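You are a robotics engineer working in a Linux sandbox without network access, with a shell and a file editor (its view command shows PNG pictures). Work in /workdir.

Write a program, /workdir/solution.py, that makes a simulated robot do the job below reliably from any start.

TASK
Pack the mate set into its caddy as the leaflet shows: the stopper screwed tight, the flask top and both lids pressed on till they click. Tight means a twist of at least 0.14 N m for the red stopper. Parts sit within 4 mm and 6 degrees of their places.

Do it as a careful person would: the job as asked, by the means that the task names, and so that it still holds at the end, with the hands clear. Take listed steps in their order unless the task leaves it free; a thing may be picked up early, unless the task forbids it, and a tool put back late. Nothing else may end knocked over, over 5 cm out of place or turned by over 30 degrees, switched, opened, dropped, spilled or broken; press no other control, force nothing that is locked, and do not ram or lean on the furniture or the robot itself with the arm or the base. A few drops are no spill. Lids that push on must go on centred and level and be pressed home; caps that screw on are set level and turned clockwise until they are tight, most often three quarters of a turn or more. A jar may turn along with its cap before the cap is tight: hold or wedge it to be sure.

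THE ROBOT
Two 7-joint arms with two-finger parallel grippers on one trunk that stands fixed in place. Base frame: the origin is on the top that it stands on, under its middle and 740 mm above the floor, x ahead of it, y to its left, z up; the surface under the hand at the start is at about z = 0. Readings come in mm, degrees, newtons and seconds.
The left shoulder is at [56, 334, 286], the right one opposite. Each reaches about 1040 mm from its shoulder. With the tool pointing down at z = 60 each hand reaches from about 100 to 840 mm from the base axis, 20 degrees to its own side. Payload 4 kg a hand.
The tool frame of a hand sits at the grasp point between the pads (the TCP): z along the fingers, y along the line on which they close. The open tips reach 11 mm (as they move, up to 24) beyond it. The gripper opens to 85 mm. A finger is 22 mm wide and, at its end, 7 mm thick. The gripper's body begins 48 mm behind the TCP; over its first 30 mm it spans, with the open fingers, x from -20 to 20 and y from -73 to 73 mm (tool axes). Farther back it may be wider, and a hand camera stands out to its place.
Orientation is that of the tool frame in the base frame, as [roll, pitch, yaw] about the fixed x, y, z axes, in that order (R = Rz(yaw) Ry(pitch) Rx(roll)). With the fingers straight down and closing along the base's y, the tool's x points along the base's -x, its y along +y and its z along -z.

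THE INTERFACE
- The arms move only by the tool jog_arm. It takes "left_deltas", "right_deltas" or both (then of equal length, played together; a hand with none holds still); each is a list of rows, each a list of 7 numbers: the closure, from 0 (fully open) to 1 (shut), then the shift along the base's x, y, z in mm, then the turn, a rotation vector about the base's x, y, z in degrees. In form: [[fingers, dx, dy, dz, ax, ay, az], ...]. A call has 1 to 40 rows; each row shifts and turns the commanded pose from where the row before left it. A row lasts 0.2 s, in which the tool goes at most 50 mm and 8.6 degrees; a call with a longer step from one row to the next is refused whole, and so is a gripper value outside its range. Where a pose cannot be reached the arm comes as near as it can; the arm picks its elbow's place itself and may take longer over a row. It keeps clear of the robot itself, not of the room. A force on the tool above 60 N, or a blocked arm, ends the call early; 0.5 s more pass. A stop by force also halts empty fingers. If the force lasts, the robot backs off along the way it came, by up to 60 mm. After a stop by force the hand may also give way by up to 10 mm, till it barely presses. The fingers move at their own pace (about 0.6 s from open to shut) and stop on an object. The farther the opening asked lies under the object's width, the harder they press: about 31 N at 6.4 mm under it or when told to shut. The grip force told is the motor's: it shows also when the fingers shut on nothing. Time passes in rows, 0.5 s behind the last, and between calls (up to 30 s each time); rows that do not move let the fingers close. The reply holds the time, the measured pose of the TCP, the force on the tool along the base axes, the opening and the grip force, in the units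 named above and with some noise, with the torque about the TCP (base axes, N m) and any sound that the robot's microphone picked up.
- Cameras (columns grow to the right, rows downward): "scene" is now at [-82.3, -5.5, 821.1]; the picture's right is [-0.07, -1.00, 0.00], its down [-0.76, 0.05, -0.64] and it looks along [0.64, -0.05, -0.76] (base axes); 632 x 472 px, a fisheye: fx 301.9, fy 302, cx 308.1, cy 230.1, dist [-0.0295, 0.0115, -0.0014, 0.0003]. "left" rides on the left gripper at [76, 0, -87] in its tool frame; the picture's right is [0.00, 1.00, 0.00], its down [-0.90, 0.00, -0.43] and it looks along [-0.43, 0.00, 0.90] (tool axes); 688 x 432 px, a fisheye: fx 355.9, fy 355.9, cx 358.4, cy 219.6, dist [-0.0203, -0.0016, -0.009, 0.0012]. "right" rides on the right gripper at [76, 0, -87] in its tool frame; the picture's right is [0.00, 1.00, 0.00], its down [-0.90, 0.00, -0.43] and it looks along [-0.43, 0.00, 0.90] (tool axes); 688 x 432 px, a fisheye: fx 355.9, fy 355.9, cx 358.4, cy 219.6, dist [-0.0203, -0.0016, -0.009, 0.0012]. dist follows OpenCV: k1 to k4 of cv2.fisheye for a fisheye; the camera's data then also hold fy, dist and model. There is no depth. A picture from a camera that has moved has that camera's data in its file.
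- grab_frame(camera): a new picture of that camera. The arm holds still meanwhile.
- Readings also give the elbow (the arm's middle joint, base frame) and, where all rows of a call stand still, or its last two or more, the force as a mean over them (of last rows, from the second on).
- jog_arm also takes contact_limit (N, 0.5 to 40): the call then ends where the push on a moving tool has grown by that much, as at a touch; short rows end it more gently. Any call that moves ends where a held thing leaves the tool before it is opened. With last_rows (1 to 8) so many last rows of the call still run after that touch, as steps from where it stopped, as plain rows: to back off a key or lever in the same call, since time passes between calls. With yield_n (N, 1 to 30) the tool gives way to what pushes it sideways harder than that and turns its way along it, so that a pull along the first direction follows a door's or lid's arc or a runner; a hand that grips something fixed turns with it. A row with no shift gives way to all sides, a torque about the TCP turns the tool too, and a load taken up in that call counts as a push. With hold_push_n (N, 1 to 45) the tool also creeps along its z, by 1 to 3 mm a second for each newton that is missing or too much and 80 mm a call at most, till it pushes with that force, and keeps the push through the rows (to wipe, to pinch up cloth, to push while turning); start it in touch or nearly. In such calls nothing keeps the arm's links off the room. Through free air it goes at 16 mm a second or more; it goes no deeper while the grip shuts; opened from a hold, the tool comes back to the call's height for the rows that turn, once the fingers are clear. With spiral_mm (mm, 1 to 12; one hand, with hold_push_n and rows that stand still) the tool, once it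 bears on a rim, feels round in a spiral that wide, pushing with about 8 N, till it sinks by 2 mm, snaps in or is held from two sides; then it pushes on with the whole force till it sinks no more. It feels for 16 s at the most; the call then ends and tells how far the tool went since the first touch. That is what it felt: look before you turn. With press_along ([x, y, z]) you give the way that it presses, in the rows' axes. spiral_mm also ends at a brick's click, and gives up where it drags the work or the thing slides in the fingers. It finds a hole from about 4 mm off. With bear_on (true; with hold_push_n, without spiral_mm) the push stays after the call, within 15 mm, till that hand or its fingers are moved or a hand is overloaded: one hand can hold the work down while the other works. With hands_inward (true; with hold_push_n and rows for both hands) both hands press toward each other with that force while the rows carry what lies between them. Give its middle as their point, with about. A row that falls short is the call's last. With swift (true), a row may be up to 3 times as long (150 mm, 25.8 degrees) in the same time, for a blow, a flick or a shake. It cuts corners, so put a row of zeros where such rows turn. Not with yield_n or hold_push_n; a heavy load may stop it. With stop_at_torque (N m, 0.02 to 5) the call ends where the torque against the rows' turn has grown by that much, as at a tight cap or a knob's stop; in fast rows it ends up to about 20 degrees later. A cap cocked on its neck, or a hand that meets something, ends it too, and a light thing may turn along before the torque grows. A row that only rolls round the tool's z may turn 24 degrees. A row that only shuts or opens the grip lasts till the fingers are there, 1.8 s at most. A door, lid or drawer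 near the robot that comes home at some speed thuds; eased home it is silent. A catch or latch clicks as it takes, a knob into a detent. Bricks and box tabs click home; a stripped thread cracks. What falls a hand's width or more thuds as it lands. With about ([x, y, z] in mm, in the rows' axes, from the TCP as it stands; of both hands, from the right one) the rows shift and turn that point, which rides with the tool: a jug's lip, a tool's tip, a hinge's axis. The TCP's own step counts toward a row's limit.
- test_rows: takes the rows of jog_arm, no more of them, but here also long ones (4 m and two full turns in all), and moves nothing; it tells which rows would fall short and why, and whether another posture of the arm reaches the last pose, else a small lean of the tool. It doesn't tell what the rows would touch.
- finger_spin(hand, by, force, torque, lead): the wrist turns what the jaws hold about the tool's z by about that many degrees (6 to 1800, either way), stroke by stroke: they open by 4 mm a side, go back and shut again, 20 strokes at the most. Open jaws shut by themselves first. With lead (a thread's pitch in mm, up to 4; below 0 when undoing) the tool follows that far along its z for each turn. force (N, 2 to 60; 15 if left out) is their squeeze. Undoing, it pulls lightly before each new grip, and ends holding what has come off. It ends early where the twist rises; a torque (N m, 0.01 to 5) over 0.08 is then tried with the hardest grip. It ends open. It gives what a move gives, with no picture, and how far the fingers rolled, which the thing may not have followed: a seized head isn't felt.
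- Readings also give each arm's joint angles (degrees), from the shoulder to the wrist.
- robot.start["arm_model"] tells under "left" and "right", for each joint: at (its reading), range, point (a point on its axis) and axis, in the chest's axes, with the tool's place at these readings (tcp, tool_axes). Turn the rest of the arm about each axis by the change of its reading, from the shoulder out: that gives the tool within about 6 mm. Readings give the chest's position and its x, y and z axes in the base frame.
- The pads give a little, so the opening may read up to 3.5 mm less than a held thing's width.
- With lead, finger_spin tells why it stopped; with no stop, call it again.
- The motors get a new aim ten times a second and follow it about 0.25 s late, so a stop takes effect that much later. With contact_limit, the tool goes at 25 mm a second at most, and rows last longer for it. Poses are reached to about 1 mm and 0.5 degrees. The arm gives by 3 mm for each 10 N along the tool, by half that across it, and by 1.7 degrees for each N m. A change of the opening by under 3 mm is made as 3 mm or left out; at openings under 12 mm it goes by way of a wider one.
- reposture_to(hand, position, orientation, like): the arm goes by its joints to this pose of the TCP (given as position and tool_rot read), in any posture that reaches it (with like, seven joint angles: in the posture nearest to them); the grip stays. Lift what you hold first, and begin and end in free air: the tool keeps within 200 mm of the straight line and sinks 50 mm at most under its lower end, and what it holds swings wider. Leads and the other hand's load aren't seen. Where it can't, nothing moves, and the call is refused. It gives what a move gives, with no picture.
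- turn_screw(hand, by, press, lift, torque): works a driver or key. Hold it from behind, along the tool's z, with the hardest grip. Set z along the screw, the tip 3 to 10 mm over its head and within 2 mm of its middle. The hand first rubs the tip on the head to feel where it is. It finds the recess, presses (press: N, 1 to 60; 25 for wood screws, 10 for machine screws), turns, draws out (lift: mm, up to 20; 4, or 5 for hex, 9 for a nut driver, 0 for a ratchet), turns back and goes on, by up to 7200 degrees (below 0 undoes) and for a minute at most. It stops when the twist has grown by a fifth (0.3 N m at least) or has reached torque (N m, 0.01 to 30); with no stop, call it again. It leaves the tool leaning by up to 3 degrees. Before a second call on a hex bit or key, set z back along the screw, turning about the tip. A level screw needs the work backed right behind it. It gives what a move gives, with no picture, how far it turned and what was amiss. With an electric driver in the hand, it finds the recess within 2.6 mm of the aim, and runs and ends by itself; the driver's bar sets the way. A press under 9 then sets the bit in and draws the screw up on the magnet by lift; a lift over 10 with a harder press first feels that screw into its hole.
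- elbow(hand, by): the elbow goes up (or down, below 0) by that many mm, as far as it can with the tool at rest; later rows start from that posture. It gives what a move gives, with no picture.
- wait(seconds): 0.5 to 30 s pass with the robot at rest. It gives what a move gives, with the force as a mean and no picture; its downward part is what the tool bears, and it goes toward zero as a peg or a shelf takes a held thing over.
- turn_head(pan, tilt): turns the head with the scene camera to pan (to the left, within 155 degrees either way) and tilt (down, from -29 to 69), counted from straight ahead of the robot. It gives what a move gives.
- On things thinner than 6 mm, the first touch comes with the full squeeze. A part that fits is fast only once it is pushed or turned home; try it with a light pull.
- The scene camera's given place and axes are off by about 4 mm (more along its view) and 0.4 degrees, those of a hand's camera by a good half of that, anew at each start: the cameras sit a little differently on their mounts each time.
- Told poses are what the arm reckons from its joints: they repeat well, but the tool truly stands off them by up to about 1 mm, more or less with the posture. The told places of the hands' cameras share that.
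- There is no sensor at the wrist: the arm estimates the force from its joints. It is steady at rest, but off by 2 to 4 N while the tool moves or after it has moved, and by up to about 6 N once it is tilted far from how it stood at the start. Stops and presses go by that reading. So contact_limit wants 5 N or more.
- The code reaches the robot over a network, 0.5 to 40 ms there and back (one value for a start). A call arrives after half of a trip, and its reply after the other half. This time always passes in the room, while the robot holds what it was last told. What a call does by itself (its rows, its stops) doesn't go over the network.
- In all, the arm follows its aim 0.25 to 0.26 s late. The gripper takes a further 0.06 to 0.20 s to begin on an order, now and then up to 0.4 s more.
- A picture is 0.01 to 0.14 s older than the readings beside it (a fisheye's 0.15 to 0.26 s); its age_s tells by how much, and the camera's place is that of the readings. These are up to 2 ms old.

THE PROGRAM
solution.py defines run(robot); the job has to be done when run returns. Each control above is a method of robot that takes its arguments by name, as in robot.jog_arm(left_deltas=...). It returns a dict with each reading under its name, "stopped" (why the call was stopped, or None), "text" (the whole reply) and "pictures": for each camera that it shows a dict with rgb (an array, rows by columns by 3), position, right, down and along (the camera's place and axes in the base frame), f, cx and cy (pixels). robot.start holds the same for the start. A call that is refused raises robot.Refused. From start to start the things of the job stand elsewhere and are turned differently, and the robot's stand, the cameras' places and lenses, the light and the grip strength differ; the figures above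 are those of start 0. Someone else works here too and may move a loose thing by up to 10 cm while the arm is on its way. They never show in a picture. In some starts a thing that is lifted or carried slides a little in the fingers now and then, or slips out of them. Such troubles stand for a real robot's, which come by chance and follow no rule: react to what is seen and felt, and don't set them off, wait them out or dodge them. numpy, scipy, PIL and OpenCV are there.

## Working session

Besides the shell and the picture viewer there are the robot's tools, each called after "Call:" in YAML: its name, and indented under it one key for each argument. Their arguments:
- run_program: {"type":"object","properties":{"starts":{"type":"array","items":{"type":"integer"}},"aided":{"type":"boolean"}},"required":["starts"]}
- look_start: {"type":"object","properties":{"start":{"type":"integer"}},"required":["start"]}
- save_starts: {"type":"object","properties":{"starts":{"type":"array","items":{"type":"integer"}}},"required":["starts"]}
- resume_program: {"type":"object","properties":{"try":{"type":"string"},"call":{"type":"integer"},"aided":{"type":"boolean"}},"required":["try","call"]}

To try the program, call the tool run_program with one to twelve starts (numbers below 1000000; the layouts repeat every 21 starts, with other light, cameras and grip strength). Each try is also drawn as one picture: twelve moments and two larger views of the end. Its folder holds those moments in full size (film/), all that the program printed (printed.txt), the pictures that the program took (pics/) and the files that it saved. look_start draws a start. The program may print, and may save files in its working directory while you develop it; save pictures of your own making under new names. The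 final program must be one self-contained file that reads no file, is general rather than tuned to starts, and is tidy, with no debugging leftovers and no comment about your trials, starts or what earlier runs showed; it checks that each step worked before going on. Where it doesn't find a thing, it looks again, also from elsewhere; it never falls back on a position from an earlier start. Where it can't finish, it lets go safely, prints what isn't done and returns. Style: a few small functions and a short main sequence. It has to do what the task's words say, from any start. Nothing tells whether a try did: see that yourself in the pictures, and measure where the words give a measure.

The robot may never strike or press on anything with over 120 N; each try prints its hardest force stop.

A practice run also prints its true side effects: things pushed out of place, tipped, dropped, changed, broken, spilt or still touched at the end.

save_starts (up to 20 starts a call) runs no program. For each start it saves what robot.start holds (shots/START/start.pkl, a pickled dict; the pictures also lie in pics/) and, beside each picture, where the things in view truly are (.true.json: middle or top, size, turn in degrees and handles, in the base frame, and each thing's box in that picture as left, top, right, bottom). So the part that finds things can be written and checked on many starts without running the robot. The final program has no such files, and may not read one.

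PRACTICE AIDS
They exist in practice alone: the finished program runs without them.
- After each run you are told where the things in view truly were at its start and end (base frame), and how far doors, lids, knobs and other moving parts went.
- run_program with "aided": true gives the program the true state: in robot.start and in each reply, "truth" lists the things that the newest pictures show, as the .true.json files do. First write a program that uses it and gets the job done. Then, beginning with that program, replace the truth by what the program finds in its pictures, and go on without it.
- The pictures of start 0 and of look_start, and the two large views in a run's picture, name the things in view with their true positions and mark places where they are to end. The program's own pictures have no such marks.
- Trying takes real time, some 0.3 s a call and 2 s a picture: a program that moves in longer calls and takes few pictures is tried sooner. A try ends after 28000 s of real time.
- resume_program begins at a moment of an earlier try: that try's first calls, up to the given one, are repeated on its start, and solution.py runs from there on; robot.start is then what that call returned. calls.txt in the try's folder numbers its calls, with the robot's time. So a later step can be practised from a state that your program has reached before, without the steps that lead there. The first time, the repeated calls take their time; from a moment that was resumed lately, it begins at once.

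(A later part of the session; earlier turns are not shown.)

```bash
cd /workdir && cat src/h_cell.py
```

```text
# ---------------------------------------------------------------- knowing where things are

PRESENT, LIKELY, FOUND, CONVINCING = 0.45, 0.33, 0.45, 0.22
LOOK_ALIKES = (("leaflet",), ("caddy",), ("stopper",), ("green lid",), ("flask",), ("green tin",), ("gourd",),
               ("white lid", "white tin", "flask top"), ("brush",), ("straw",))
Seat = namedtuple("Seat", "host place entry onward", defaults=[0, 0])
Sighting = namedtuple("Sighting", "score place middle")
Measure = namedtuple("Measure", "merit place correction")
FIT_INTO = {"stopper": ("flask", 161, 4), "flask top": ("flask", 141, 42),
            "green lid": ("green tin", 91, 9), "white lid": ("white tin", 76, 9)}


class Missing(Setback):
    """A thing isn't where it was thought to be, and has to be looked for."""

    def __init__(self, thing):
        super().__init__(f"the {thing.name} isn't where it was")
        thing.lost, thing.missed = True, (*thing.missed, thing.middle)


class Cell:
    """The robot, and all that it knows about its table."""

    def __init__(self, robot):
        self.robot, self.reply, self.last = robot, robot.start, None
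        self.arms = [Arm(self, "left"), Arm(self, "right")]
        self.caddy, self.leaflet, self.cloth = Caddy(), Leaflet(), Cloth()
        self.parts = {part.name: part for part in make_parts()}
        self.clutter, self.table, self.bare = [Solid(pose(), (2000, 2000, 270))], None, None
        self.tried, self.spares, self.snapped, self.screwed = Counter(), {}, False, 0.0

    def things(self, *without):
        without += tuple(arm.load for arm in self.arms)
        return [thing for thing in (self.cloth, self.leaflet, self.caddy, *self.parts.values())
                if thing.place is not None and not thing.lost and thing not in without]

    def solids(self, *without):
        return self.clutter + [solid for thing in self.things(*without) for solid in thing.solids()]

    def robot_balls(self):
        return np.vstack([np.linspace((0, 0, 40, 52), (-35, 0, 640, 40), 14)] + [arm.balls() for arm in self.arms])

    def region(self, around=UP, reach=np.inf):
        """The cells of the floor plan that lie on the table, within the arms' reach and so near to a point."""
        reached = np.min([norm(FLOOR_PLAN - arm.shoulder) for arm in self.arms], 0) < 1100
        return (self.table.distance(FLOOR_PLAN) < 0) & reached & (norm((FLOOR_PLAN - around)[..., :2]) < reach)

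    def settle(self, thing, place):
        """Takes a new place for a thing; what is packed goes along with the caddy."""
        for part in self.parts.values():
            if thing is self.caddy and part.packed:
                part.place = place @ np.linalg.inv(thing.place) @ part.place
        thing.place, thing.lost = place, False


def seat_of(cell, part):
    """What takes a part, the pose in which it comes to rest there, and how far above that it goes in."""
    if part.name in Caddy.POCKETS:
        return Seat(cell.caddy, cell.caddy.place @ pose((*Caddy.POCKETS[part.name][:2], 12)), 34)
    host, height, entry = FIT_INTO[part.name]
    return Seat(cell.parts[host], cell.parts[host].place @ pose(UP * height), entry)


def measure_caddy(cell, views, host=None, hiding=()):
    """Measures the caddy, which is about where it was, and a part in it, as far as they show."""
    caddy, solids = cell.caddy, cell.solids(cell.caddy) + list(hiding)
    showing = [view for view in views if view.sees(apply(caddy.place, caddy.outline(None)[0]), solids).mean() > 0.12]
    if showing:
        place, share, _ = fit(caddy, caddy.place, showing, (3, 3, 1.5, 0.1, 0.1, 1.5), solids)
        if share < PRESENT:
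            raise Missing(caddy)
        cell.settle(caddy, place)
    if isinstance(host, Part):
        give = (1, 1, 0.7, 0.7, 0.7, 0) if showing else (2.5, 2.5, 1, 0.5, 0.5, 0)
        place, share, _ = fit(host, host.place, views, give, cell.solids(host) + list(hiding))
        host.place = place if share > PRESENT else host.place


def in_seat(cell, part):
    offset = np.linalg.inv(seat_of(cell, part).place) @ part.place
    x, y, z = apply(offset, [UP * part.height / 2])[0] - UP * part.height / 2
    return angle(offset[:3, 2], UP) < (2.8 if part.thin else 5.5) and np.hypot(x, y) < 3.3 and z < 4


def seen_at_seat(cell, part, views):
    """Whether the views show a part at its seat, if only askew; where it sits well, it counts as packed."""
    part.packed = False
    if norm((part.place - seat_of(cell, part).place)[:2, 3]) > 25:
        return False
    measure_caddy(cell, views)
    seat, solids = seat_of(cell, part).place, cell.solids(part)
    leans = [np.eye(4), *turn(2, np.arange(0, 360 * part.thin, 45)) @ turn(1, 3)]
    fits = [fit(part, seat @ lean, views, (1.5, 1.5, 2, 3, 3, 0), solids) for lean in leans]
    place, share, _ = max(fits, key=lambda found: found[1])
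    for view in views:
        view.mask([])
    if share < PRESENT or evidence(part, place[None], views)[0] < LIKELY:
        return False
    part.place = place
    part.packed = in_seat(cell, part)
    return True


def spots_over(region):
    return FLOOR_PLAN[::6, ::6][region[::6, ::6]] + UP * 30


def sweep(cell, spots, depth, views):
    """Adds views from above till each of the spots has been in sight about so many times."""
    kernel = np.exp(-(norm(spots[:, None] - spots) / 220) ** 2)
    kernel /= kernel.sum(1).max(initial=1)
    hope = np.ones(len(spots))

    def need():
        sights = np.zeros(len(spots))
        for view in views:
            view.mask([thing for thing in [cell.leaflet] if thing.place is not None])
            sights += view.look_up(0, view.project(spots))[1] * np.minimum(1, 500 / norm(view.local(spots))) ** 2
        return np.minimum(shortfall(sights, depth), 1) * hope

    def cost(cameras):
        x, y, z = np.moveaxis(apply(np.linalg.inv(cameras), spots), -1, 0)
        covered = ((np.abs(x) < 1.1 * z) & (np.abs(y + 0.22 * z) < 0.38 * z) & (z < 600)) @ wanted
        repeats = sum(shortfall(norm((cameras - view.place)[:, :3, 3]), 150) for view in views)
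        return repeats / 75 - 3 * covered / (covered.max() + 1e-6)

    for arm in sorted((arm for arm in cell.arms if not arm.load), key=lambda arm: arm is not cell.last):
        own = norm(spots - arm.shoulder) < (np.inf if arm.other.load else norm(spots - arm.other.shoulder) + 60)
        for _ in range(8):
            wanted = need()
            worth = own * (kernel @ wanted)
            if not (worth > 0.22).any():
                break
            best = np.argmax(np.where(worth > 0.22, worth - norm(spots - arm.at[:3, 3]) / 1200, -9))
            hope *= 1 - 0.5 * kernel[best] / kernel[best].max()
            arm.other.park()
            with suppress(Setback):
                views.append(arm.look_at(spots[best], 310, cost))


def sightings(thing, views, region, known):
    """Where a thing may be, with doubts about places in which it was missed."""
    places, scores = search(thing, views, region, known)
    middles = apply(places, [UP * thing.height / 2])
    scores *= 0.75 ** (norm(middles - np.reshape(thing.missed, (-1, 3))) < 35).sum(1)
    return [Sighting(*sighting) for sighting in zip(scores, places, middles[:, 0])]


def locate(cell, things, region, views):
    """Places things so that look-alikes score best together; gives the least score, and all likely spots."""
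    def merit(choice):
        clashes = sum(norm(a.middle - b.middle) < 45 for a, b in combinations(choice, 2))
        return sum(sighting.score for sighting in choice) - clashes

    least, spots = 1.0, []
    for names in LOOK_ALIKES:
        group = [thing for thing in things if thing.name in names]
        known = [thing for thing in cell.things(*things) if not (thing.packed and cell.caddy in things)]
        found = [sightings(thing, views, region, known) for thing in group]
        for thing, best, rivals in zip(group, max(product(*found), key=merit), found):
            cell.settle(thing, best.place)
            spots += [rival.middle for rival in rivals if rival.score > best.score - 0.12 and isinstance(thing, Part)]
            least, things = min(least, best.score), [other for other in things if other is not thing]
    return least, spots


def find(cell, things, region, views):
    """Locates things, and once more after further looks at where they may be; gives the least score."""
    least, spots = locate(cell, things, region, views)
    count = len(views)
    for spot in sorted(spots, key=lambda spot: spot[1] * np.sign(cell.last.shoulder[1]), reverse=True):
        sweep(cell, spot[None], 2.6, views)
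    return locate(cell, things, region, views)[0] if len(views) > count else least


def find_anywhere(cell, things, views):
    """Looks all over the table, and finds on it the cloth and these things."""
    sweep(cell, spots_over(cell.region() & (cell.leaflet.solids()[1].distance(FLOOR_PLAN) > 0)), 2.0, views)
    cell.cloth, cell.spares = find_cloth(cell.table.distance(FLOOR_PLAN) < 0, views), {}
    find(cell, things, cell.region(), views)


def find_stand(cell):
    """A box round the block in which the straw and the brush stand."""
    straw, brush = (cell.parts[name].place[:3, 3] * (1, 1, 0) for name in ("straw", "brush"))
    heading = np.degrees(np.arctan2(*(straw - brush)[1::-1]))
    return [Solid(pose((straw + brush) / 2) @ turn(2, heading), (52, 14, 38))] if norm(straw - brush) < 80 else []


def look_from_head(cell):
    cell.robot.turn_head(pan=0, tilt=58)
    cell.robot.wait(seconds=0.5)
    picture = cell.robot.grab_frame(camera="scene")["pictures"]["scene"]
    axes = np.c_[picture["right"], picture["down"], picture["along"]]
    view = View(picture, pose(picture["position"], axes), cell.robot_balls())
    view.gains = Balance().gains(view, FLOOR_PLAN[norm(FLOOR_PLAN - (330, 0, 0)) < 330][::9])
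    return view


def survey(cell):
    """Finds the table, and on it the cloth, the leaflet, the caddy and every part."""
    for arm in cell.arms:
        arm.slide(shifted(arm.at, UP * shortfall(arm.at[2, 3], 325)), 30)
    for arm in cell.arms:
        arm.park()
    views = [look_from_head(cell)]
    cell.table = find_table(views[0])
    region = cell.region()
    sweep(cell, spots_over(region), 1.3, views)
    locate(cell, [cell.leaflet], region, views)
    find_anywhere(cell, [cell.leaflet, cell.caddy, *cell.parts.values()], views)
    for view in views:
        view.mask(cell.things())
    cell.clutter, cell.bare = find_stand(cell), inset(paint_plan("table", region, 0, views) > 0.4)


def identify(cell, thing, views, mount_give=0.0):
    """Measures a thing in close views, at its last place or near it; gives the camera's correction."""
    def measured(guess):
        place, share, correction = fit(thing, guess, views, give, cell.solids(thing), mount_give=mount_give)
        return Measure(share * score(thing, place[None], views, tops)[0], place, correction)

    others, give = cell.things(thing), np.array([5, 5, 0.7, 0.1, 0.1, 3])
    tops, guesses = relief(others), [*search(thing, views, cell.region(thing.middle, 140), others)[0][:3], thing.place]
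    if isinstance(thing, Part):
        flip, give = pose(UP * thing.height) @ turn(1, 180), np.array([5, 5, 5, 10, 10, 10])
        guesses += [guess @ flip for guess in (guesses[0], thing.place) if 60 < angle(guess[:3, 2], UP) < 120]
    best = max(map(measured, guesses), key=lambda measure: measure.merit)
    for stir in np.random.default_rng(0).normal(0, 2.5, (6, 6)) * (give > 2):
        other = measured(about(apply(best.place, [UP * thing.height / 2])[0], nudge(stir)) @ best.place)
        best = other if other.merit > 1.04 * best.merit else best
    if best.merit < CONVINCING:
        raise Missing(thing)
    cell.settle(thing, best.place)
    return best.correction


def find_again(cell, thing):
    """Looks for a lost thing near its last place; if it isn't there, for all loose things all over the table."""
    views, near = [], cell.region(thing.middle, 260)
    for arm in cell.arms:
        if not arm.load:
            arm.fingers(OPEN)
    sweep(cell, spots_over(near), 2.0, views)
    if find(cell, [thing], near, views) < FOUND:
        thing.lost = True
        loose = [other for other in cell.things() if isinstance(other, Part) and not other.packed]
        find_anywhere(cell, [thing, *loose], views)
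    cell.clutter = cell.clutter or find_stand(cell)


def look_round(arm, thing, count):
    """Close views of a thing, from different sides and with the hand turned different ways."""
    distance, views = 150 if thing is arm.cell.caddy else 70 + thing.height / 2, []

    def from_elsewhere(cameras):
        apart = [angle(cameras[:, :3, 3] - thing.middle, view.place[:3, 3] - thing.middle) for view in views]
        turned = [angle(cameras[:, :3, 0], view.place[:3, 0]) for view in views]
        return shortfall(np.min(apart, 0), 40) / 6 + (count > 2) * shortfall(np.min(turned, 0), 80) / 20 if views else 0

    arm.other.park()
    arm.fingers(OPEN)
    for _ in range(count):
        views.append(arm.look_at(thing.middle, distance, from_elsewhere, thing))
    return views


def inspect(arm, part):
    """Measures a part from two sides, and gives the views."""
    for _ in range(2):
        target, views = part.middle, look_round(arm, part, 2)
        if seen_at_seat(arm.cell, part, views) and (part.packed or part.thin):
            break
        identify(arm.cell, part, views)
        part.packed = in_seat(arm.cell, part)
        if norm(part.middle - target) < 45:
            break
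    return views


def calibrate(arm):
    """Learns how the hand's camera truly sits, from views of the caddy."""
    views = look_round(arm, arm.cell.caddy, 3)
    arm.mount = arm.mount @ identify(arm.cell, arm.cell.caddy, views, mount_give=(2, 2, 2, 0.3, 0.3, 0.3))
```

```bash
cd /workdir && cat src/i_plan.py
```

```text
# ---------------------------------------------------------------- choosing grasps

SPINS, BACKING = turn(2, np.arange(0, 360, 15)), np.array([[0], [25], [50], [75]])
EASY, AWKWARD, HOPELESS = 7.5, 11.0, 32.0
Grasp = namedtuple("Grasp", "cost tool width kind play", defaults=[18])


def foot_in_sight(part, tool, width):
    """The share of a held part's foot ring that the hand's camera sees."""
    camera, hand, ring = tool @ CAMERA, hand_balls(width), circle(part.profile[0, 0], 5)[0]
    local = apply(np.linalg.inv(camera), ring)
    seen = part.shows(ring, camera[:3, 3]) & (np.abs(local[:, 1]) < 0.62 * local[:, 2])
    return np.mean(seen & unblocked(local, np.c_[apply(np.linalg.inv(CAMERA), hand[:, :3]), hand[:, 3]]))


def holds(part, bands, depths, leans):
    """Ways to shut the fingers across a part between pairs of heights, in its own frame."""
    for low, high in bands:
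        width = 2 * part.radius_at((low + high) / 2 + 1)
        tip, hand = tip_reach(width), hand_balls(width + 2)
        heights = np.linspace(low + 5, high - 3, 3 + int((high - low) / 18))
        height, depth, lean, roll = grid(heights, depths, leans, (0, 180))
        tools = pose(np.outer(height, UP)) @ approach(0, lean, roll, tip - depth)
        line = apply(np.linalg.inv(tools), np.outer(np.linspace(low, high, 90), UP))
        on_pads = (np.abs(line[..., 0]) < 10.5) & (np.abs(line[..., 2] - tip + 19) < 18.5)
        contact = on_pads.mean(1) * (high - low)
        deepest = np.where(on_pads, tip - line[..., 2], 0).max(1)
        gaps = part.gap(apply(tools, hand[:, :3])) - hand[:, 3]
        cost = 14 / (contact + 1) + shortfall(deepest, 12) / 5 + shortfall(gaps[:, hand[:, 2] < -45].min(1), 8) / 4
        usable = (contact > 6) & (deepest > width / 7) & (gaps.min(1) > 0.4) & ((lean > 0) | (roll == 0))
        for k in np.flatnonzero(usable):
            yield Grasp(cost[k], tools[k], width, (part.name, lean[k], roll[k])), height[k], lean[k]


def grasps(part, leans=(0, 12, 25, 37, 50, 62, 75, 88, 105, 125)):
    """Ways to hold a part so that it can be carried and seated, the best first."""
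    heaviness = np.sin(np.radians(max(angle(part.place[:3, 2], UP), 10))) * part.radius / 500
    found = [grasp._replace(cost=grasp.cost + lean / 35 + abs(height - part.height / 2) * heaviness
                            + 4 * shortfall(foot_in_sight(part, grasp.tool, grasp.width), 0.3))
             for grasp, height, lean in holds(part, part.bands, (-3, 0.5) * part.thin + (4, 10, 17), leans)]
    return sorted(found, key=lambda grasp: grasp.cost)


def nips(part):
    """Ways to take a part only to drag it: by any straight stretch of it, or end to end."""
    sides = zip(part.profile, part.profile[1:])
    stretches = [(low, high) for (r0, low), (r1, high) in sides if abs(r1 - r0) < 1 and high - low > 9]
    found = [grasp for grasp, _, _ in holds(part, stretches, (3, 7, 11), (50, 70, 90, 110, 130))]
    for roll in (90, 270) if part.height < OPEN - 20 else ():
        tool = approach(0, 90, roll, tip_reach(part.height) + part.profile[[0, -1], 0].min() - 16)
        found.append(Grasp(1.0, shifted(tool, UP * part.height / 2), part.height, (part.name, 90, roll)))
    found = [grasp._replace(tool=turn(2, spin) @ grasp.tool, play=12) for grasp in found for spin in (0, 5, 10)]
    return sorted(found, key=lambda grasp: grasp.cost)


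def room_cost(room):
    return np.where(room > 1, shortfall(room, 12) / 3, np.inf)


def backed(tools, distance):
    return tools @ pose(-UP * distance)


def raised(tools, heights):
    return shifted(tools[:, None], np.outer(heights, UP))


def pick_paths(arm, part, grasp, solids, place=None):
    """Paths (before, at and over the part, where it is or in another place) for each way round it, and their costs."""
    place = part.place if place is None else place
    tools, table = place @ SPINS @ grasp.tool, np.clip(part.lowest(place), 0, BOARD) - 2 * part.thin
    opened = arm.hand_room(backed(tools[:, None], BACKING), hand_balls(grasp.width + grasp.play), solids, table)
    shut = arm.hand_room(raised(tools, (0, 25, 50)), hand_balls(grasp.width), solids, table)
    paths = np.stack([backed(tools, 75), tools, shifted(tools, UP * 50)], 1)
    return paths, room_cost(np.minimum(opened.min(1), shut.min(1)))


def put_paths(arm, part, grip, width, seat, solids):
    """Paths (over the seat, at it and away from it) for each way round it, and their costs."""
    tools = seat.place @ SPINS @ np.linalg.inv(grip)
    heights = seat.entry + np.arange(50, 250, 20)
    load = part.balls(np.eye(4))
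    clear = clearance(apply(shifted(seat.place, np.outer(heights, UP)), load[:, :3]), load[:, 3], solids) > 45
    over = heights[clear.argmax()]
    shut = arm.hand_room(raised(tools, np.linspace(0, over, 6)), hand_balls(width), solids, -2 * part.thin)
    opened = arm.hand_room(backed(tools[:, None], BACKING), hand_balls(width + 12), solids, -2 * part.thin)
    paths = np.stack([shifted(tools, UP * over), tools, backed(tools, 75)], 1)
    return paths, room_cost(np.minimum(opened.min(1), shut.min(1)))


def least_cost(arm, paths, costs, solids):
    usable = np.isfinite(costs)
    return (costs[usable] + arm.postures(paths[usable], solids)[1]).min() if usable.any() else np.inf


def put_cost(arm, part, grip, width, seat, solids):
    return least_cost(arm, *put_paths(arm, part, grip, width, seat, solids), solids) + seat.onward


def best_move(cell, part, seats, arms, ready, least):
    """The arm, grasp and seat by which a part is moved most easily, and the cost; None unless it is under least.

    Without seats, the part is only to be nipped and dragged.
    """
    best, solids, onward = None, cell.solids(part) + POLE, min((seat.onward + 0.6 for seat in seats), default=0)
    around = {arm: solids + arm.other.solids(np.r_[REST, 0]) for arm in arms}
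    for grasp, arm in product(grasps(part) if seats else nips(part), arms):
        cost = grasp.cost + 1.2 * cell.tried[arm, grasp.kind] + 0.8 * cell.tried[arm, part] + 1.8 * (ready is arm.other)
        if cost + 0.6 + onward < least:
            cost += least_cost(arm, *pick_paths(arm, part, grasp, around[arm]), around[arm])
            best, least = ((arm, grasp, None), cost) if not seats and cost < least else (best, least)
        for seat in seats:
            if cost + 0.6 + seat.onward < least:
                total = cost + put_cost(arm, part, np.linalg.inv(grasp.tool), grasp.width, seat, around[arm])
                best, least = ((arm, grasp, seat), total) if total < least else (best, least)
    return best, least


def spare_places(cell, part, solids):
    """Poses in which a part may be set down on the bare table, standing or lying."""
    spots, places = FLOOR_PLAN[cell.bare > 25 + part.height / 3], []
    spots = spots[clearance(spots[:, None] + UP * 30, part.height / 4, solids, -100) > 50]
    reaches = np.array([norm(spots - arm.shoulder) for arm in cell.arms])
    ease = np.abs(reaches - 580).min(0) + norm(spots - cell.caddy.middle) / 2
    while len(places) < 18 and np.isfinite(ease).any():
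        spot = spots[ease.argmin()]
        ease[norm(spots - spot) < 130] = np.inf
        places += [] if part.thin else [pose(spot)]
        for arm in cell.arms:
            place = upright(spot + UP * part.radius, (arm.shoulder - spot) * (1, 1, 0))
            if clearance(apply(place, [UP * 120]) + UP * 40, 0, solids, -100) > 50:
                places.append(place @ pose(-UP * part.height / 2))
    return places


def spare_seats(cell, part):
    """The spare places that a part has not been in yet, each with the cost of going on from there to its seat."""
    def onward(place):
        least = AWKWARD
        for cost, arm, grasp in finishes:
            if cost + 0.6 < least:
                least = min(least, cost + least_cost(arm, *pick_paths(arm, part, grasp, solids, place), solids))
        return least

    if not cell.spares.get(part):
        own, solids = seat_of(cell, part), cell.solids(part) + POLE
        finishes = [(grasp.cost + put_cost(arm, part, np.linalg.inv(grasp.tool), grasp.width, own, solids), arm, grasp)
                    for grasp, arm in product(grasps(part), cell.arms)]
        seats = [Seat(None, place, 0, onward(place)) for place in spare_places(cell, part, solids)]
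        cell.spares[part] = sorted(seats, key=lambda seat: seat.onward)[:14]
    return cell.spares[part]


def unease(cell, part, spots):
    """How awkward a part is to get at in each of the spots: for want of room, or for being too near or too far."""
    room = clearance(spots[:, None], 60, cell.solids(part) + POLE, -200)
    reaches = np.array([norm((spots - arm.shoulder)[:, :2]) for arm in cell.arms])
    return shortfall(room, 60) + shortfall(reaches.min(0), 300) + shortfall(560, reaches.min(0))


def plan_move(cell, part, arms, ready=None):
    """The best move to a part's seat or, where that is awkward, to a place from which it will be easier."""
    best, least = best_move(cell, part, [seat_of(cell, part)], arms, ready, HOPELESS)
    if least > EASY:
        detours = cell.tried["detour", part]
        dragging = AWKWARD + 1.5 * detours + shortfall(unease(cell, part, part.middle[None])[0], 250) / 25
        for seats, extra in ((spare_seats(cell, part), 0.5 * detours), ([], dragging)):
            other, cost = best_move(cell, part, seats, arms, ready, least - extra)
            best, least = (other, cost + extra) if other else (best, least)
    return best


def plan_drag(arm, part, grip):
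    """The tool's pose to which a nipped part is best dragged."""
    heading, length = grid(range(0, 360, 15), (0, 40, 70, 100))
    pulls, solids = turn(2, heading)[:, :3, 0] * length[:, None], arm.obstacles(part)
    tools, ends = shifted(arm.at, pulls[:, None] * np.linspace(0, 1, 6)[:, None]), part.middle + pulls
    joints = arm.solve(tools, arm.joints[2])
    room = arm.hand_room(tools, np.r_[hand_balls(arm.read("width") + 12), part.balls(grip)], solids, -100)
    room = np.minimum(room, arm.limb_room(np.nan_to_num(joints), solids))
    usable = (room.min(1) > min(5, room[0, 0] - 1)) & (arm.slack(joints).min(1) > 2)
    brink = shortfall(-arm.cell.table.distance(ends), 150)
    costs = unease(arm.cell, part, ends) + 3 * shortfall(room[:, -1], 20) + 2 * brink - length / 10
    return tools[np.where(usable, costs, np.inf).argmin(), -1]
```

```bash
cd /workdir && cat src/j_steps.py
```

```text
# ---------------------------------------------------------------- the steps

TRIES, PRESS = 8, 49.0
ORDER = ("flask", "stopper", "flask top", "white tin", "green tin", "green lid", "white lid", "gourd", "straw", "brush")


def pinched(part, grip, width):
    """Whether a part in this grip has a stretch between the pads that is as wide as the opening."""
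    heights = np.linspace(0, part.height, 200)
    x, _, z = apply(grip, np.outer(heights, UP)).T
    between = (np.abs(x) < 11) & (np.abs(z - tip_reach(width) + 18) < 20)
    return 2 * part.radius_at(heights[between]).max(initial=0) > width - 2.5


def measure_grip(arm, view, grasped):
    """Finds the load between the fingers, as it was grasped unless it has clearly slid; gives the share met."""
    def measured(start, give):
        place, share, _ = fit(part, view.tool @ start, [view], give, arm.cell.solids(), view.tool)
        return np.linalg.inv(view.tool) @ place, share

    part = arm.load
    arm.grip, met = measured(grasped, (1.5, 0.4, 1, 0.4, 2, 0))
    best = met + 0.02
    for slid in np.arange(-5.2, min(55, 0.6 * part.height), 5.2):
        grip, share = measured(pose(-slid * view.tool[2, :3]) @ grasped, (2, 0.5, 3, 0.5, 3, 0))
        merit = share - 0.005 * norm((grip - grasped)[:3] @ (0, 0, part.height / 2, 1))
        if merit > best and pinched(part, grip, arm.read("width")):
            arm.grip, met, best = grip, share, merit
    return met


def reach_for(arm, part, grasp, views, keep_off=()):
    """Shuts the fingers on a part, after a last look at it."""
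    cell = arm.cell
    arm.fingers(min(OPEN, grasp.width + grasp.play))
    paths, costs = pick_paths(arm, part, grasp, arm.obstacles(part) + list(keep_off))
    tool = np.linalg.inv(part.place) @ paths[arm.go(paths, costs, keep_off), 1]
    views = [*views, arm.look()]
    if part.packed:
        measure_caddy(cell, views)
    give = (1, 1, 0.7, 0.7, 0.7, 0) if part.packed else (3, 3, 3, 5, 5, 5)
    place, share, _ = fit(part, part.place, views, give, cell.solids(part))
    if share < PRESENT:
        raise Setback(f"the {part.name} isn't where it was")
    cell.settle(part, place)
    arm.slide(backed(place @ tool, 50))
    arm.slide(place @ tool, 8, contact_limit=12)
    if norm((arm.at - place @ tool)[:3, 3]) > 5:
        raise Setback(f"the hand met something on its way to the {part.name}")
    arm.fingers(0)
    if abs(arm.read("width") - grasp.width) > 4:
        raise Setback(f"the fingers didn't close on the {part.name}")


def pick(arm, part, grasp, views):
    arm.cell.tried[arm, grasp.kind] += 1
    reach_for(arm, part, grasp, views)
    grip = np.linalg.inv(arm.at) @ part.place
    touch = np.linalg.inv(grasp.tool)[:3, 3] @ grip[:3, 2]
    squared = upright(grip[:3, 3] - touch * grip[:3, 2], grip[:3, 2] * (1, 0, 1)) @ pose(UP * touch)
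    squared[1, 3] = 0
    arm.load, arm.grip, arm.gripped, part.packed = part, squared, arm.read("width"), False
    arm.cell.snapped, arm.cell.screwed = False, 0.0
    arm.slide(shifted(arm.at, UP * 50), 12)
    if measure_grip(arm, arm.look(), squared) < PRESENT or norm((arm.grip - squared)[:3, 3]) > 15:
        arm.feel(-UP * 55, 6)
        let_go(arm)
        raise Setback(f"the {part.name} has slid in the fingers")


def drag(arm, part, grasp, views):
    """Nips a part that lies where no sound grip can be had, and drags it to a better place."""
    arm.cell.tried[arm, grasp.kind] += 1
    reach_for(arm, part, grasp, views)
    grip = np.linalg.inv(arm.at) @ part.place
    arm.slide(shifted(arm.at, UP * 12), 6)
    arm.slide(plan_drag(arm, part, grip), 8, contact_limit=10)
    arm.feel(-UP * (part.lowest(arm.at @ grip) + 4), 6)
    part.place = arm.at @ grip
    let_go(arm)


def over(arm, seat, gap):
    """The tool's pose, turned as little as may be, with which the load hangs so far over a seat."""
    tools = shifted(seat.place, UP * (seat.entry + gap)) @ turn(2, np.arange(0, 360, 0.5)) @ np.linalg.inv(arm.grip)
    return tools[np.argmax((tools[:, :3, :3] * arm.at[:3, :3]).sum((1, 2)))]


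def line_up(arm):
    """Brings the load just over its seat, looking at both on the way down."""
    cell, part, views, grasped = arm.cell, arm.load, [], arm.grip
    for gap in (35, 8):
        arm.slide(over(arm, seat_of(cell, part), gap), 15)
        views.append(arm.look())
        if measure_grip(arm, views[-1], grasped) < PRESENT:
            raise Setback(f"the {part.name} has shifted in the fingers")
        measure_caddy(cell, views, seat_of(cell, part).host, part.solids(views[-1].tool @ arm.grip))
    arm.slide(over(arm, seat_of(cell, part), 3), 15)


def lower(arm, seat):
    """Lets the load down into its seat, feeling round for the way in if it lands on the rim; True if it is in."""
    def short():
        return (arm.at @ arm.grip)[2, 3] - seat.place[2, 3]

    allowed = min(seat.entry - 1, 5 + 5 * (seat.host is arm.cell.caddy))
    arm.feel(-UP * (short() + 18))
    if short() > allowed:
        measure_grip(arm, arm.look(), arm.grip)
    if short() > allowed:
        arm.jog([np.zeros(6)] * 3, hold_push_n=10, spiral_mm=5, press_along=[0, 0, -1])
        arm.feel(-UP * (short() + 4))
    return short() <= allowed


def let_go(arm):
    part, arm.load = arm.load, None
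    if part:
        part.place = arm.at @ arm.grip
    arm.fingers(min(OPEN, arm.read("width") + 12))
    arm.slide(backed(arm.at, 75), 15)


def carry(arm, seat):
    arm.other.park()
    arm.go(*put_paths(arm, arm.load, arm.grip, arm.gripped, seat, arm.obstacles()))


def set_aside(arm):
    """Sets the load down in the handiest spare place on the bare table."""
    part, seats = arm.load, spare_seats(arm.cell, arm.load)
    if not seats:
        raise Setback(f"there is no room to set the {part.name} down")
    seat = seats.pop(np.argmin([put_cost(arm, part, arm.grip, arm.gripped, seat, arm.obstacles()) for seat in seats]))
    carry(arm, seat)
    measure_grip(arm, arm.look(), arm.grip)
    arm.slide(over(arm, seat, 20), 15)
    arm.feel(-UP * 45, 6)
    let_go(arm)


def insert(arm):
    """Puts the load into its own seat, and sees that it sits there."""
    cell, part = arm.cell, arm.load
    arm.chances -= 1
    carry(arm, seat_of(cell, part))
    line_up(arm)
    if not lower(arm, seat_of(cell, part)):
        raise Setback(f"the {part.name} doesn't go in")
    let_go(arm)
    if not (seen_at_seat(cell, part, [arm.look()]) and part.packed):
        raise Setback(f"the {part.name} doesn't seem to sit right")


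def put(arm):
    """Puts the load into its seat while there is a chance of that, else aside."""
    if arm.chances:
        insert(arm)
    else:
        set_aside(arm)


def move(cell, part):
    """Takes a part a step nearer to its seat, with the arm that suits best."""
    choice, seen = plan_move(cell, part, cell.arms), {}
    arm = choice[0] if choice else min(cell.arms, key=lambda arm: norm(arm.shoulder - part.middle))
    while arm not in seen:
        cell.tried[arm, part] += 1
        seen[arm] = inspect(arm, part)
        if part.packed:
            return
        choice = plan_move(cell, part, [arm] if len(seen) > 1 else cell.arms, arm)
        if not choice:
            raise Setback(f"no grasp brings the {part.name} to its place")
        arm, grasp, seat = choice
    cell.tried["detour", part] += not (seat and seat.host)
    if seat:
        arm.chances = 3 if seat.host else 0
        pick(arm, part, grasp, seen[arm])
        put(arm)
    else:
        drag(arm, part, grasp, seen[arm])


def top_paths(arm, part, width, depth, leans, solids):
    """Paths down on to a part's top, for finger tips that go so deep, and their costs."""
    heading, lean, roll = grid(range(0, 360, 30), leans, range(0, 360, 30))
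    wanted = (lean > 0) | (heading == 0)
    top = apply(part.place, [UP * part.height])[0]
    tools = shifted(approach(heading, lean, roll, tip_reach(width) - depth)[wanted], top)
    paths = np.stack([shifted(tools, UP * 60), tools], 1)
    return paths, room_cost(arm.hand_room(paths, hand_balls(width), solids).min(1)) + lean[wanted] / 10


def press(cell, part):
    """Presses a cap home with the shut fingers, till it clicks."""
    def paths_for(arm):
        return top_paths(arm, part, 0, 0, (0, 10, 20), cell.solids(part, seat_of(cell, part).host) + POLE)

    def effort(arm):
        return least_cost(arm, *paths_for(arm), cell.solids() + POLE) - 2 * (arm is cell.last)

    arm = min(cell.arms, key=effort)
    arm.other.park()
    arm.fingers(0)
    paths, costs = paths_for(arm)
    arm.slide(shifted(paths[arm.go(paths, costs), 1], UP * 8))
    free, push = arm.read("wrist_force")[2], 0.0
    arm.feel(-UP * 18, step=1)
    for _ in range(14):
        missing = (PRESS / 2 if cell.snapped else PRESS) - push
        if missing < 0:
            break
        arm.jog([(0, 0, -min(4, (missing + 5) * 0.4), 0, 0, 0)] + [np.zeros(6)] * 3)
        push = arm.read("wrist_force")[2] - free
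    arm.slide(shifted(arm.at, UP * 75))
    cell.tried["press", part] += push > PRESS
    if not cell.snapped and cell.tried["press", part] < 3:
        part.packed = False
        raise Setback(f"the {part.name} didn't click")


def plan_screwing(cell):
    """Which arm turns the stopper, the room that it takes, and the grasp by which the other holds the flask."""
    flask, stopper = cell.parts["flask"], cell.parts["stopper"]
    best, least = None, np.inf
    for turner, holder in (cell.arms, cell.arms[::-1]):
        solids = cell.solids(flask, stopper) + POLE
        paths, costs = top_paths(turner, stopper, 44, 13, (0,), solids)
        joints, effort = turner.postures(paths, solids)
        way = np.argmin(costs + effort + np.abs(joints[:, 1, 6]) / 200)
        if not np.isfinite(effort[way]):
            continue
        busy = turner.solids(joints[way, 1]) + [rod(*apply(paths[way, 1], [(0, 0, -45), (0, 0, -180)]), 100)]
        for grasp in grasps(flask, (55, 65, 75, 88)):
            holding = pick_paths(holder, flask, grasp, solids + busy)
            cost = effort[way] + least_cost(holder, *holding, solids + busy) + cell.tried[holder, grasp.kind]
            best, least = ((turner, busy, grasp), cost) if cost < least else (best, least)
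    return best


def tighten(arm):
    """Turns the stopper till it is tight; backs it out again if it jams too soon."""
    cell = arm.cell
    arm.fingers(0)
    for _ in range(4):
        reply = arm.do("finger_spin", hand=arm.side, by=1300, force=25, torque=0.3, lead=4)
        cell.screwed += abs(reply["fingers rolled"])
        if "torque asked" in str(reply["stopped"]):
            if cell.screwed > 500:
                return True
            arm.do("finger_spin", hand=arm.side, by=-cell.screwed - 30, force=40, lead=-4)
            cell.screwed = 0.0
            break
    return False


def screw(cell):
    """Holds the flask with one hand and screws the stopper tight with the other."""
    flask, stopper = cell.parts["flask"], cell.parts["stopper"]
    choice = plan_screwing(cell)
    if not choice:
        raise Setback("the flask can't be held while the stopper is turned")
    turner, busy, grasp = choice
    cell.tried[turner.other, grasp.kind] += 1
    turner.park()
    reach_for(turner.other, flask, grasp, [], busy)
    turner.fingers(60)
    paths, costs = top_paths(turner, stopper, 35, 13, (0,), turner.obstacles(stopper))
    tool, before = paths[turner.go(paths, costs), 1], stopper.middle
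    stopper.place, share, _ = fit(stopper, stopper.place, [turner.look()], (3, 3, 0.7, 1, 1, 0), cell.solids(stopper))
    if share < PRESENT:
        stopper.packed = False
        raise Setback("the stopper isn't on the flask")
    turner.slide(shifted(tool, stopper.middle - before), 10, contact_limit=12)
    stopper.packed = tighten(turner)
    let_go(turner)
    turner.park()
    let_go(turner.other)
    if not stopper.packed:
        raise Setback("the stopper didn't get tight")
    stopper.place = flask.place @ pose(UP * 152)


def recover(cell):
    """Draws the hands back after a setback, and looks for what is lost."""
    for arm in cell.arms:
        if arm.load:
            arm.slide(shifted(arm.at, UP * min(50, shortfall(arm.load.lowest(arm.at @ arm.grip), 230))), 12)
        elif arm.room(arm.joints) < TRAVEL_MARGIN:
            let_go(arm)
    for thing in (cell.caddy, *cell.parts.values()):
        if thing.lost:
            find_again(cell, thing)


def pack(cell, part):
    """Brings a part to its seat and makes it fast there."""
    for arm in cell.arms:
        if arm.load:
            put(arm)
    for _ in range(4):
        if not part.packed:
            move(cell, part)
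    if not part.packed:
        raise Setback(f"the {part.name} gets no nearer to its place")
    if part.name == "stopper":
        screw(cell)
    elif part.name in FIT_INTO:
        press(cell, part)


def persist(cell, step, *arguments):
    """Does a step, afresh after each setback; False if it never works."""
    for _ in range(TRIES):
        try:
            step(*arguments)
            return True
        except (Setback, cell.robot.Refused) as setback:
            print("Setback:", setback)
            with suppress(Setback, cell.robot.Refused):
                recover(cell)
    return False


def retire(arm):
    """Lets go of any load where it can't fall, and takes the hand out of the way."""
    if arm.load and not persist(arm.cell, set_aside, arm) and arm.load:
        arm.feel(-UP * 150)
        arm.feel(-UP * 150)
        let_go(arm)
    arm.park()


def run(robot):
    cell, order = Cell(robot), list(ORDER)
    ready = persist(cell, survey, cell) and all(persist(cell, calibrate, arm) for arm in cell.arms)
    while ready and order and persist(cell, pack, cell, cell.parts[order[0]]):
        order.pop(0)
    for arm in cell.arms:
        with suppress(Setback, robot.Refused):
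            retire(arm)
    print("Not done: " + ", ".join(order) if order else "The mate set is packed.")
```

```bash
cd /workdir && cat bench.py devwrap.py ed.py par.sh keep.sh ev.sh ev2.sh lg.sh
```

```text
# survey data sets: 0..15 (old pattern) and recorded runs; yields cell (true places), views, truth
exec(open('/workdir/ds.py').read().split('if __name__')[0])
from fake import Fake
RING=FLOOR_PLAN[(norm(FLOOR_PLAN-(330,0,0))<330)][::9]
def balance(c,V,B=None):
    B=B or {k:Balance() for k in('left','right','scene')}
    for v in V: v.gains=B[v.side].gains(v,RING if v.side=='scene' else FLOOR_PLAN[c.region()][::9])
    return B
def dataset(n):
    if n.isdigit():
        S=load(n); c=Cell(Fake(n,None)); V=[]
        for s in S:
            p=s['pic']; c.reply=s['reply']; v=View(p,pose(p['position'],np.c_[p['right'],p['down'],p['along']]),c.robot_balls()); v.side=s['cam']; V.append(v)
        W=pickle.load(open(f'data/world_{n}.pkl','rb')); c.table=Solid(W['table'],TABLE); c.bare=W['bare']; c.clutter=[Solid(p,h) for p,h in W['clutter']]
        for t in (c.leaflet,c.caddy,*c.parts.values()): t.place=W['places'][t.name]
        T=S[-1]['truth']; T={k:T[v] for k,v in NAMES.items()}; V.sort(key=lambda v:v.side!='scene')
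    else:
        R=Run(n); c=R.cell(); V=R.views(0,R.surveyed); T=R.truth(R.surveyed)
    balance(c,V); return c,V,T
SETS=[str(n) for n in range(16)]+sorted(os.listdir('/workdir/keep'))


# ======== development wrapper (not part of the program)
import pickle, sys, time, traceback
np.set_printoptions(precision=1, suppress=True, linewidth=220)
_N={'flask':'blue flask','stopper':'red stopper','flask top':'flask top','green tin':'green yerba tin','white tin':'white sugar tin','green lid':'green tin lid','white lid':'white tin lid','gourd':'small gourd','straw':'metal straw','brush':'straw brush','caddy':'mate caddy','leaflet':'mate set leaflet'}
_S=dict(truth={},clock=0,calls=[],f=None,n=0,pics=0,cell=None,cpu=0.0)
def _log(*a):
    if _S['f']: print(f"{_S['n']:4d} {_S['clock']:6.1f}",*a,file=_S['f'],flush=True)
def _stack():
    f=sys._getframe(2); o=[]
    while f:
        if f.f_code.co_name not in('do','jog','call','persist','run','_run','wrapped','<module>','<genexpr>','<listcomp>','<lambda>'): o.append(f.f_code.co_name)
        if f.f_code.co_name=='_run': break
        f=f.f_back
    return '>'.join(o[::-1][-4:])
class _Spy:
    def __init__(s,robot): s.robot,s.start,s.Refused=robot,robot.start,robot.Refused
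    def __getattr__(s,name):
        def call(**kw):
            _S['n']+=1
            if _S['clock']>1900: raise RuntimeError('too long')
            try: r=getattr(s.robot,name)(**kw)
            except s.Refused as e:
                _S['calls'].append((name,kw,str(e))); _log(name,_stack(),'REFUSED',str(e)[:300]); raise
            keep={k:v for k,v in r.items() if k!='pictures'}
            keep['pictures']={k:dict(p,rgb=_S['pics']+i) for i,(k,p) in enumerate((r.get('pictures') or {}).items())}; _S['pics']+=len(keep['pictures'])
            _S['calls'].append((name,kw,keep)); _S['clock']=r.get('clock',_S['clock'])
            if r.get('pictures'): _S['truth'].update({t['name']:t for t in r.get('truth') or []})
            side=kw.get('hand') or ('left' if 'left_deltas' in kw else 'right' if 'right_deltas' in kw else None)
            t=f"{side[0]} p{np.array(r[side+'_position'])} F{np.array(r[side+'_wrist_force'])} w{r[side+'_width']}" if side else kw.get('camera','')
            if name=='reposture_to': t+=f" q{np.round(r[side+'_joint angles']).astype(int)}"
            _log(name[:6],_stack(),t,*(['STOP',str(r['stopped'])[:260]] if r.get('stopped') else []),*(['HEARD',r['heard']] if r.get('heard') else []))
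            if name=='finger_spin' or 'spiral_mm' in kw: _log('TEXT',r['text'][:200],'...',r['text'][-500:].replace('\n',' '))
            return r
        return call
def _vs(thing,place):
    t=_S['truth'].get(_N[thing.name]); m=apply(place,[UP*thing.height/2])[0]; s=f"{m} T{angle(place[:3,2],UP):.0f}"
    return s+(f" err{m-t['centre']} t{t['tilt']}" if t else '')
_O={}
def _wrap(name,tell):
    inner=_O[name]=globals()[name]
    def wrapped(*a,**k):
        t0=time.process_time(); r=inner(*a,**k); s=tell(r,*a,**k)
        if s: _log(f'  {name}',s,f'({time.process_time()-t0:.1f}s)')
        return r
    globals()[name]=wrapped
def _caller(): return sys._getframe(3).f_code.co_name
_wrap('fit',lambda r,th,p,v,*a,**k: None if _caller() in('identify','measure_grip','measured','<listcomp>','seen_at_seat') else f"{th.name} v{len(v)} share {r[1]:.2f} {_vs(th,r[0])}"+(f" mount {r[2][:3,3]} {Rotation.from_matrix(r[2][:3,:3]).as_rotvec(degrees=True).round(2).tolist()}" if k.get('mount_give') else ''))
_wrap('search',lambda r,th,v,*a: f"{th.name} v{len(v)} {np.round(r[1],2).tolist()} {_vs(th,r[0][0])}")
_wrap('identify',lambda r,c,th,v,**k: f"{th.name} {_vs(th,th.place)} share {_O['fit'](th,th.place,v,(1,1,1,1,1,1),c.solids(th),**k)[1]:.2f} like {score(th,th.place[None],v,relief(c.things(th)))[0]:.2f}"+(f" mount {r[:3,3]} {Rotation.from_matrix(r[:3,:3]).as_rotvec(degrees=True).round(2).tolist()}" if k else ''))
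_wrap('seen_at_seat',lambda r,c,th,v: f"{th.name} {r} {th.packed} {_vs(th,th.place)} like {evidence(th,th.place[None],v)[0]:.2f} off {(np.linalg.inv(seat_of(c,th).place)@th.place)[:3,3]}" if hasattr(v[0],'free') else None)
def _world(r,c):
    if 'logname' not in _S: pickle.dump(dict(bare=c.bare,table=c.table.place,clutter=[(s.place,s.half) for s in c.clutter+c.cloth.solids()],cloth=c.cloth.low,places={t.name:t.place for t in c.things()}),open('world.pkl','wb'))
    return ' '.join(f"clutter {s.place[:2,3]} {s.half}" for s in c.clutter+c.cloth.solids())+f" table {c.table.place[:2,3]}"
_wrap('survey',_world)
_wrap('measure_grip',lambda r,arm,v,g: f"{arm.load.name} share {r:.2f} grip {arm.grip[:3,3]} was {g[:3,3]} tilted {angle(arm.grip[:3,2],g[:3,2]):.1f} {_vs(arm.load,v.tool@arm.grip)}")
_wrap('plan_move',lambda r,c,p,*a: f"{p.name} "+(f"{r[0].side} {tuple(map(int,r[1].kind[1:]))} h{r[1].tool[2,3]:.0f} cost {r[1].cost:.1f} {'DRAW' if r[2] is None else 'SPARE '+str(r[2].place[:3,3]) if r[2].host is None else ''}" if r else 'NONE'))
_wrap('plan_screwing',lambda r,c: f"turner {r[0].side} {tuple(map(int,r[2].kind[1:]))} h{r[2].tool[2,3]:.0f}" if r else 'NONE')
def _setback(self,*a): Exception.__init__(self,*a); _log('SETBACK',*a)
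Setback.__init__=_setback
_run0=run

def _run(robot):
    _S['f']=open(_S.get('logname','log.txt'),'w'); t0=time.time()
    import threading, os
    def bark():
        _log('WATCHDOG'); print('WATCHDOG',flush=True); pickle.dump((start,_S['calls']),open('calls.pkl','wb')); os._exit(3)
    dog=threading.Timer(6000,bark); dog.daemon=True; dog.start(); cv2.setNumThreads(1)
    try:
        import ctypes
            for n in ('openblas_set_num_threads','openblas_set_num_threads64_','scipy_openblas_set_num_threads64_'):
                with suppress(AttributeError): getattr(ctypes.CDLL(l),n)(1)
    except Exception: pass
    start={k:v for k,v in robot.start.items() if k!='pictures'}
    try: _run0(_Spy(robot))
    except Exception: _log(traceback.format_exc()); print(traceback.format_exc()[-700:])
    finally:
        if 'logname' not in _S: pickle.dump((start,_S['calls']),open('calls.pkl','wb'))
        print(f"clock {_S['clock']:.0f} real {time.time()-t0:.0f} cpu {time.process_time():.0f} calls {_S['n']} pics {_S['pics']} MB {__import__('resource').getrusage(0).ru_maxrss//1024}"); dog.cancel()
run=_run
def sub(f,a,b):
    f=f if '.' in f else __import__('glob').glob(f'/workdir/src/{f}_*.py')[0]
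    s=open(f).read(); assert s.count(a)==1,(f,a,s.count(a)); open(f,'w').write(s.replace(a,b))
def redo(f,name,new):
    """replaces a whole function or method"""
    import re
    f=__import__('glob').glob(f'/workdir/src/{f}_*.py')[0]; L=open(f).read().split('\n')
    hit=[i for i,l in enumerate(L) if re.match(rf' *(def|class) {name}\b',l)]; assert len(hit)==1,(name,hit)
    i=hit[0]; ind=len(L[i])-len(L[i].lstrip()); j=i+1
    while j<len(L) and (not L[j].strip() or len(L[j])-len(L[j].lstrip())>ind): j+=1
    while not L[j-1].strip(): j-=1
    if new.strip(): L[i:j]=new.strip('\n').split('\n')
    else: L[i:j+2-(ind>0)]=[]
    open(f,'w').write('\n'.join(L))
#!/bin/bash
# par.sh script "args1" "args2"
export OMP_NUM_THREADS=1 OPENBLAS_NUM_THREADS=1 OPENCV_FOR_THREADS_NUM=1
python3 $1 $2 > /tmp/a 2>&1 & python3 $1 $3 > /tmp/b 2>&1; wait; cat /tmp/a /tmp/b
#!/bin/bash
# keeps the pictures of a batch out of runs/ (they vanish there at a restart)
for d in runs/$1_start*; do n=$(basename $d); mkdir -p keep/$n; cp -l $d/pics/*.png keep/$n/ 2>/dev/null; done
#!/bin/bash
# ev.sh RUN [from [to]] : events only
./lg.sh "$@" | grep -v -E "^ *([0-9]+ +)?[0-9]+ [0-9.]+ (repost|jog_ar|turn_h)" | sed -E 's/np.int64//g; s/\([0-9.]+s\)//' | awk '/ search /{s=1} / identify |SETBACK|plan_/{s=0} !(s && / fit /)'
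#!/bin/bash
# ev2.sh RUN a b : all lines but fit spam
./lg.sh "$@" | sed -E 's/np.int64//g; s/\([0-9.]+s\)//; s/STOP stopped in row ([0-9]+).*/STOP \1/' | awk '/ search /{print; s=1; next} / identify |SETBACK|plan_/{s=0} !(s && / fit /)'
#!/bin/bash
# lg.sh RUN [from [to]] : compact log
awk -v a=${2:-0} -v b=${3:-99999} '$1>=a && $1<=b' runs/$1/log.txt | grep -v -E "^ *[0-9]+ +[0-9.]+ (wait|grab_f)" | sed -E 's/ +/ /g; s/\[ /[/g' | uniq -c | sed -E 's/^ +1 +//' | cut -c1-${W:-220}
```

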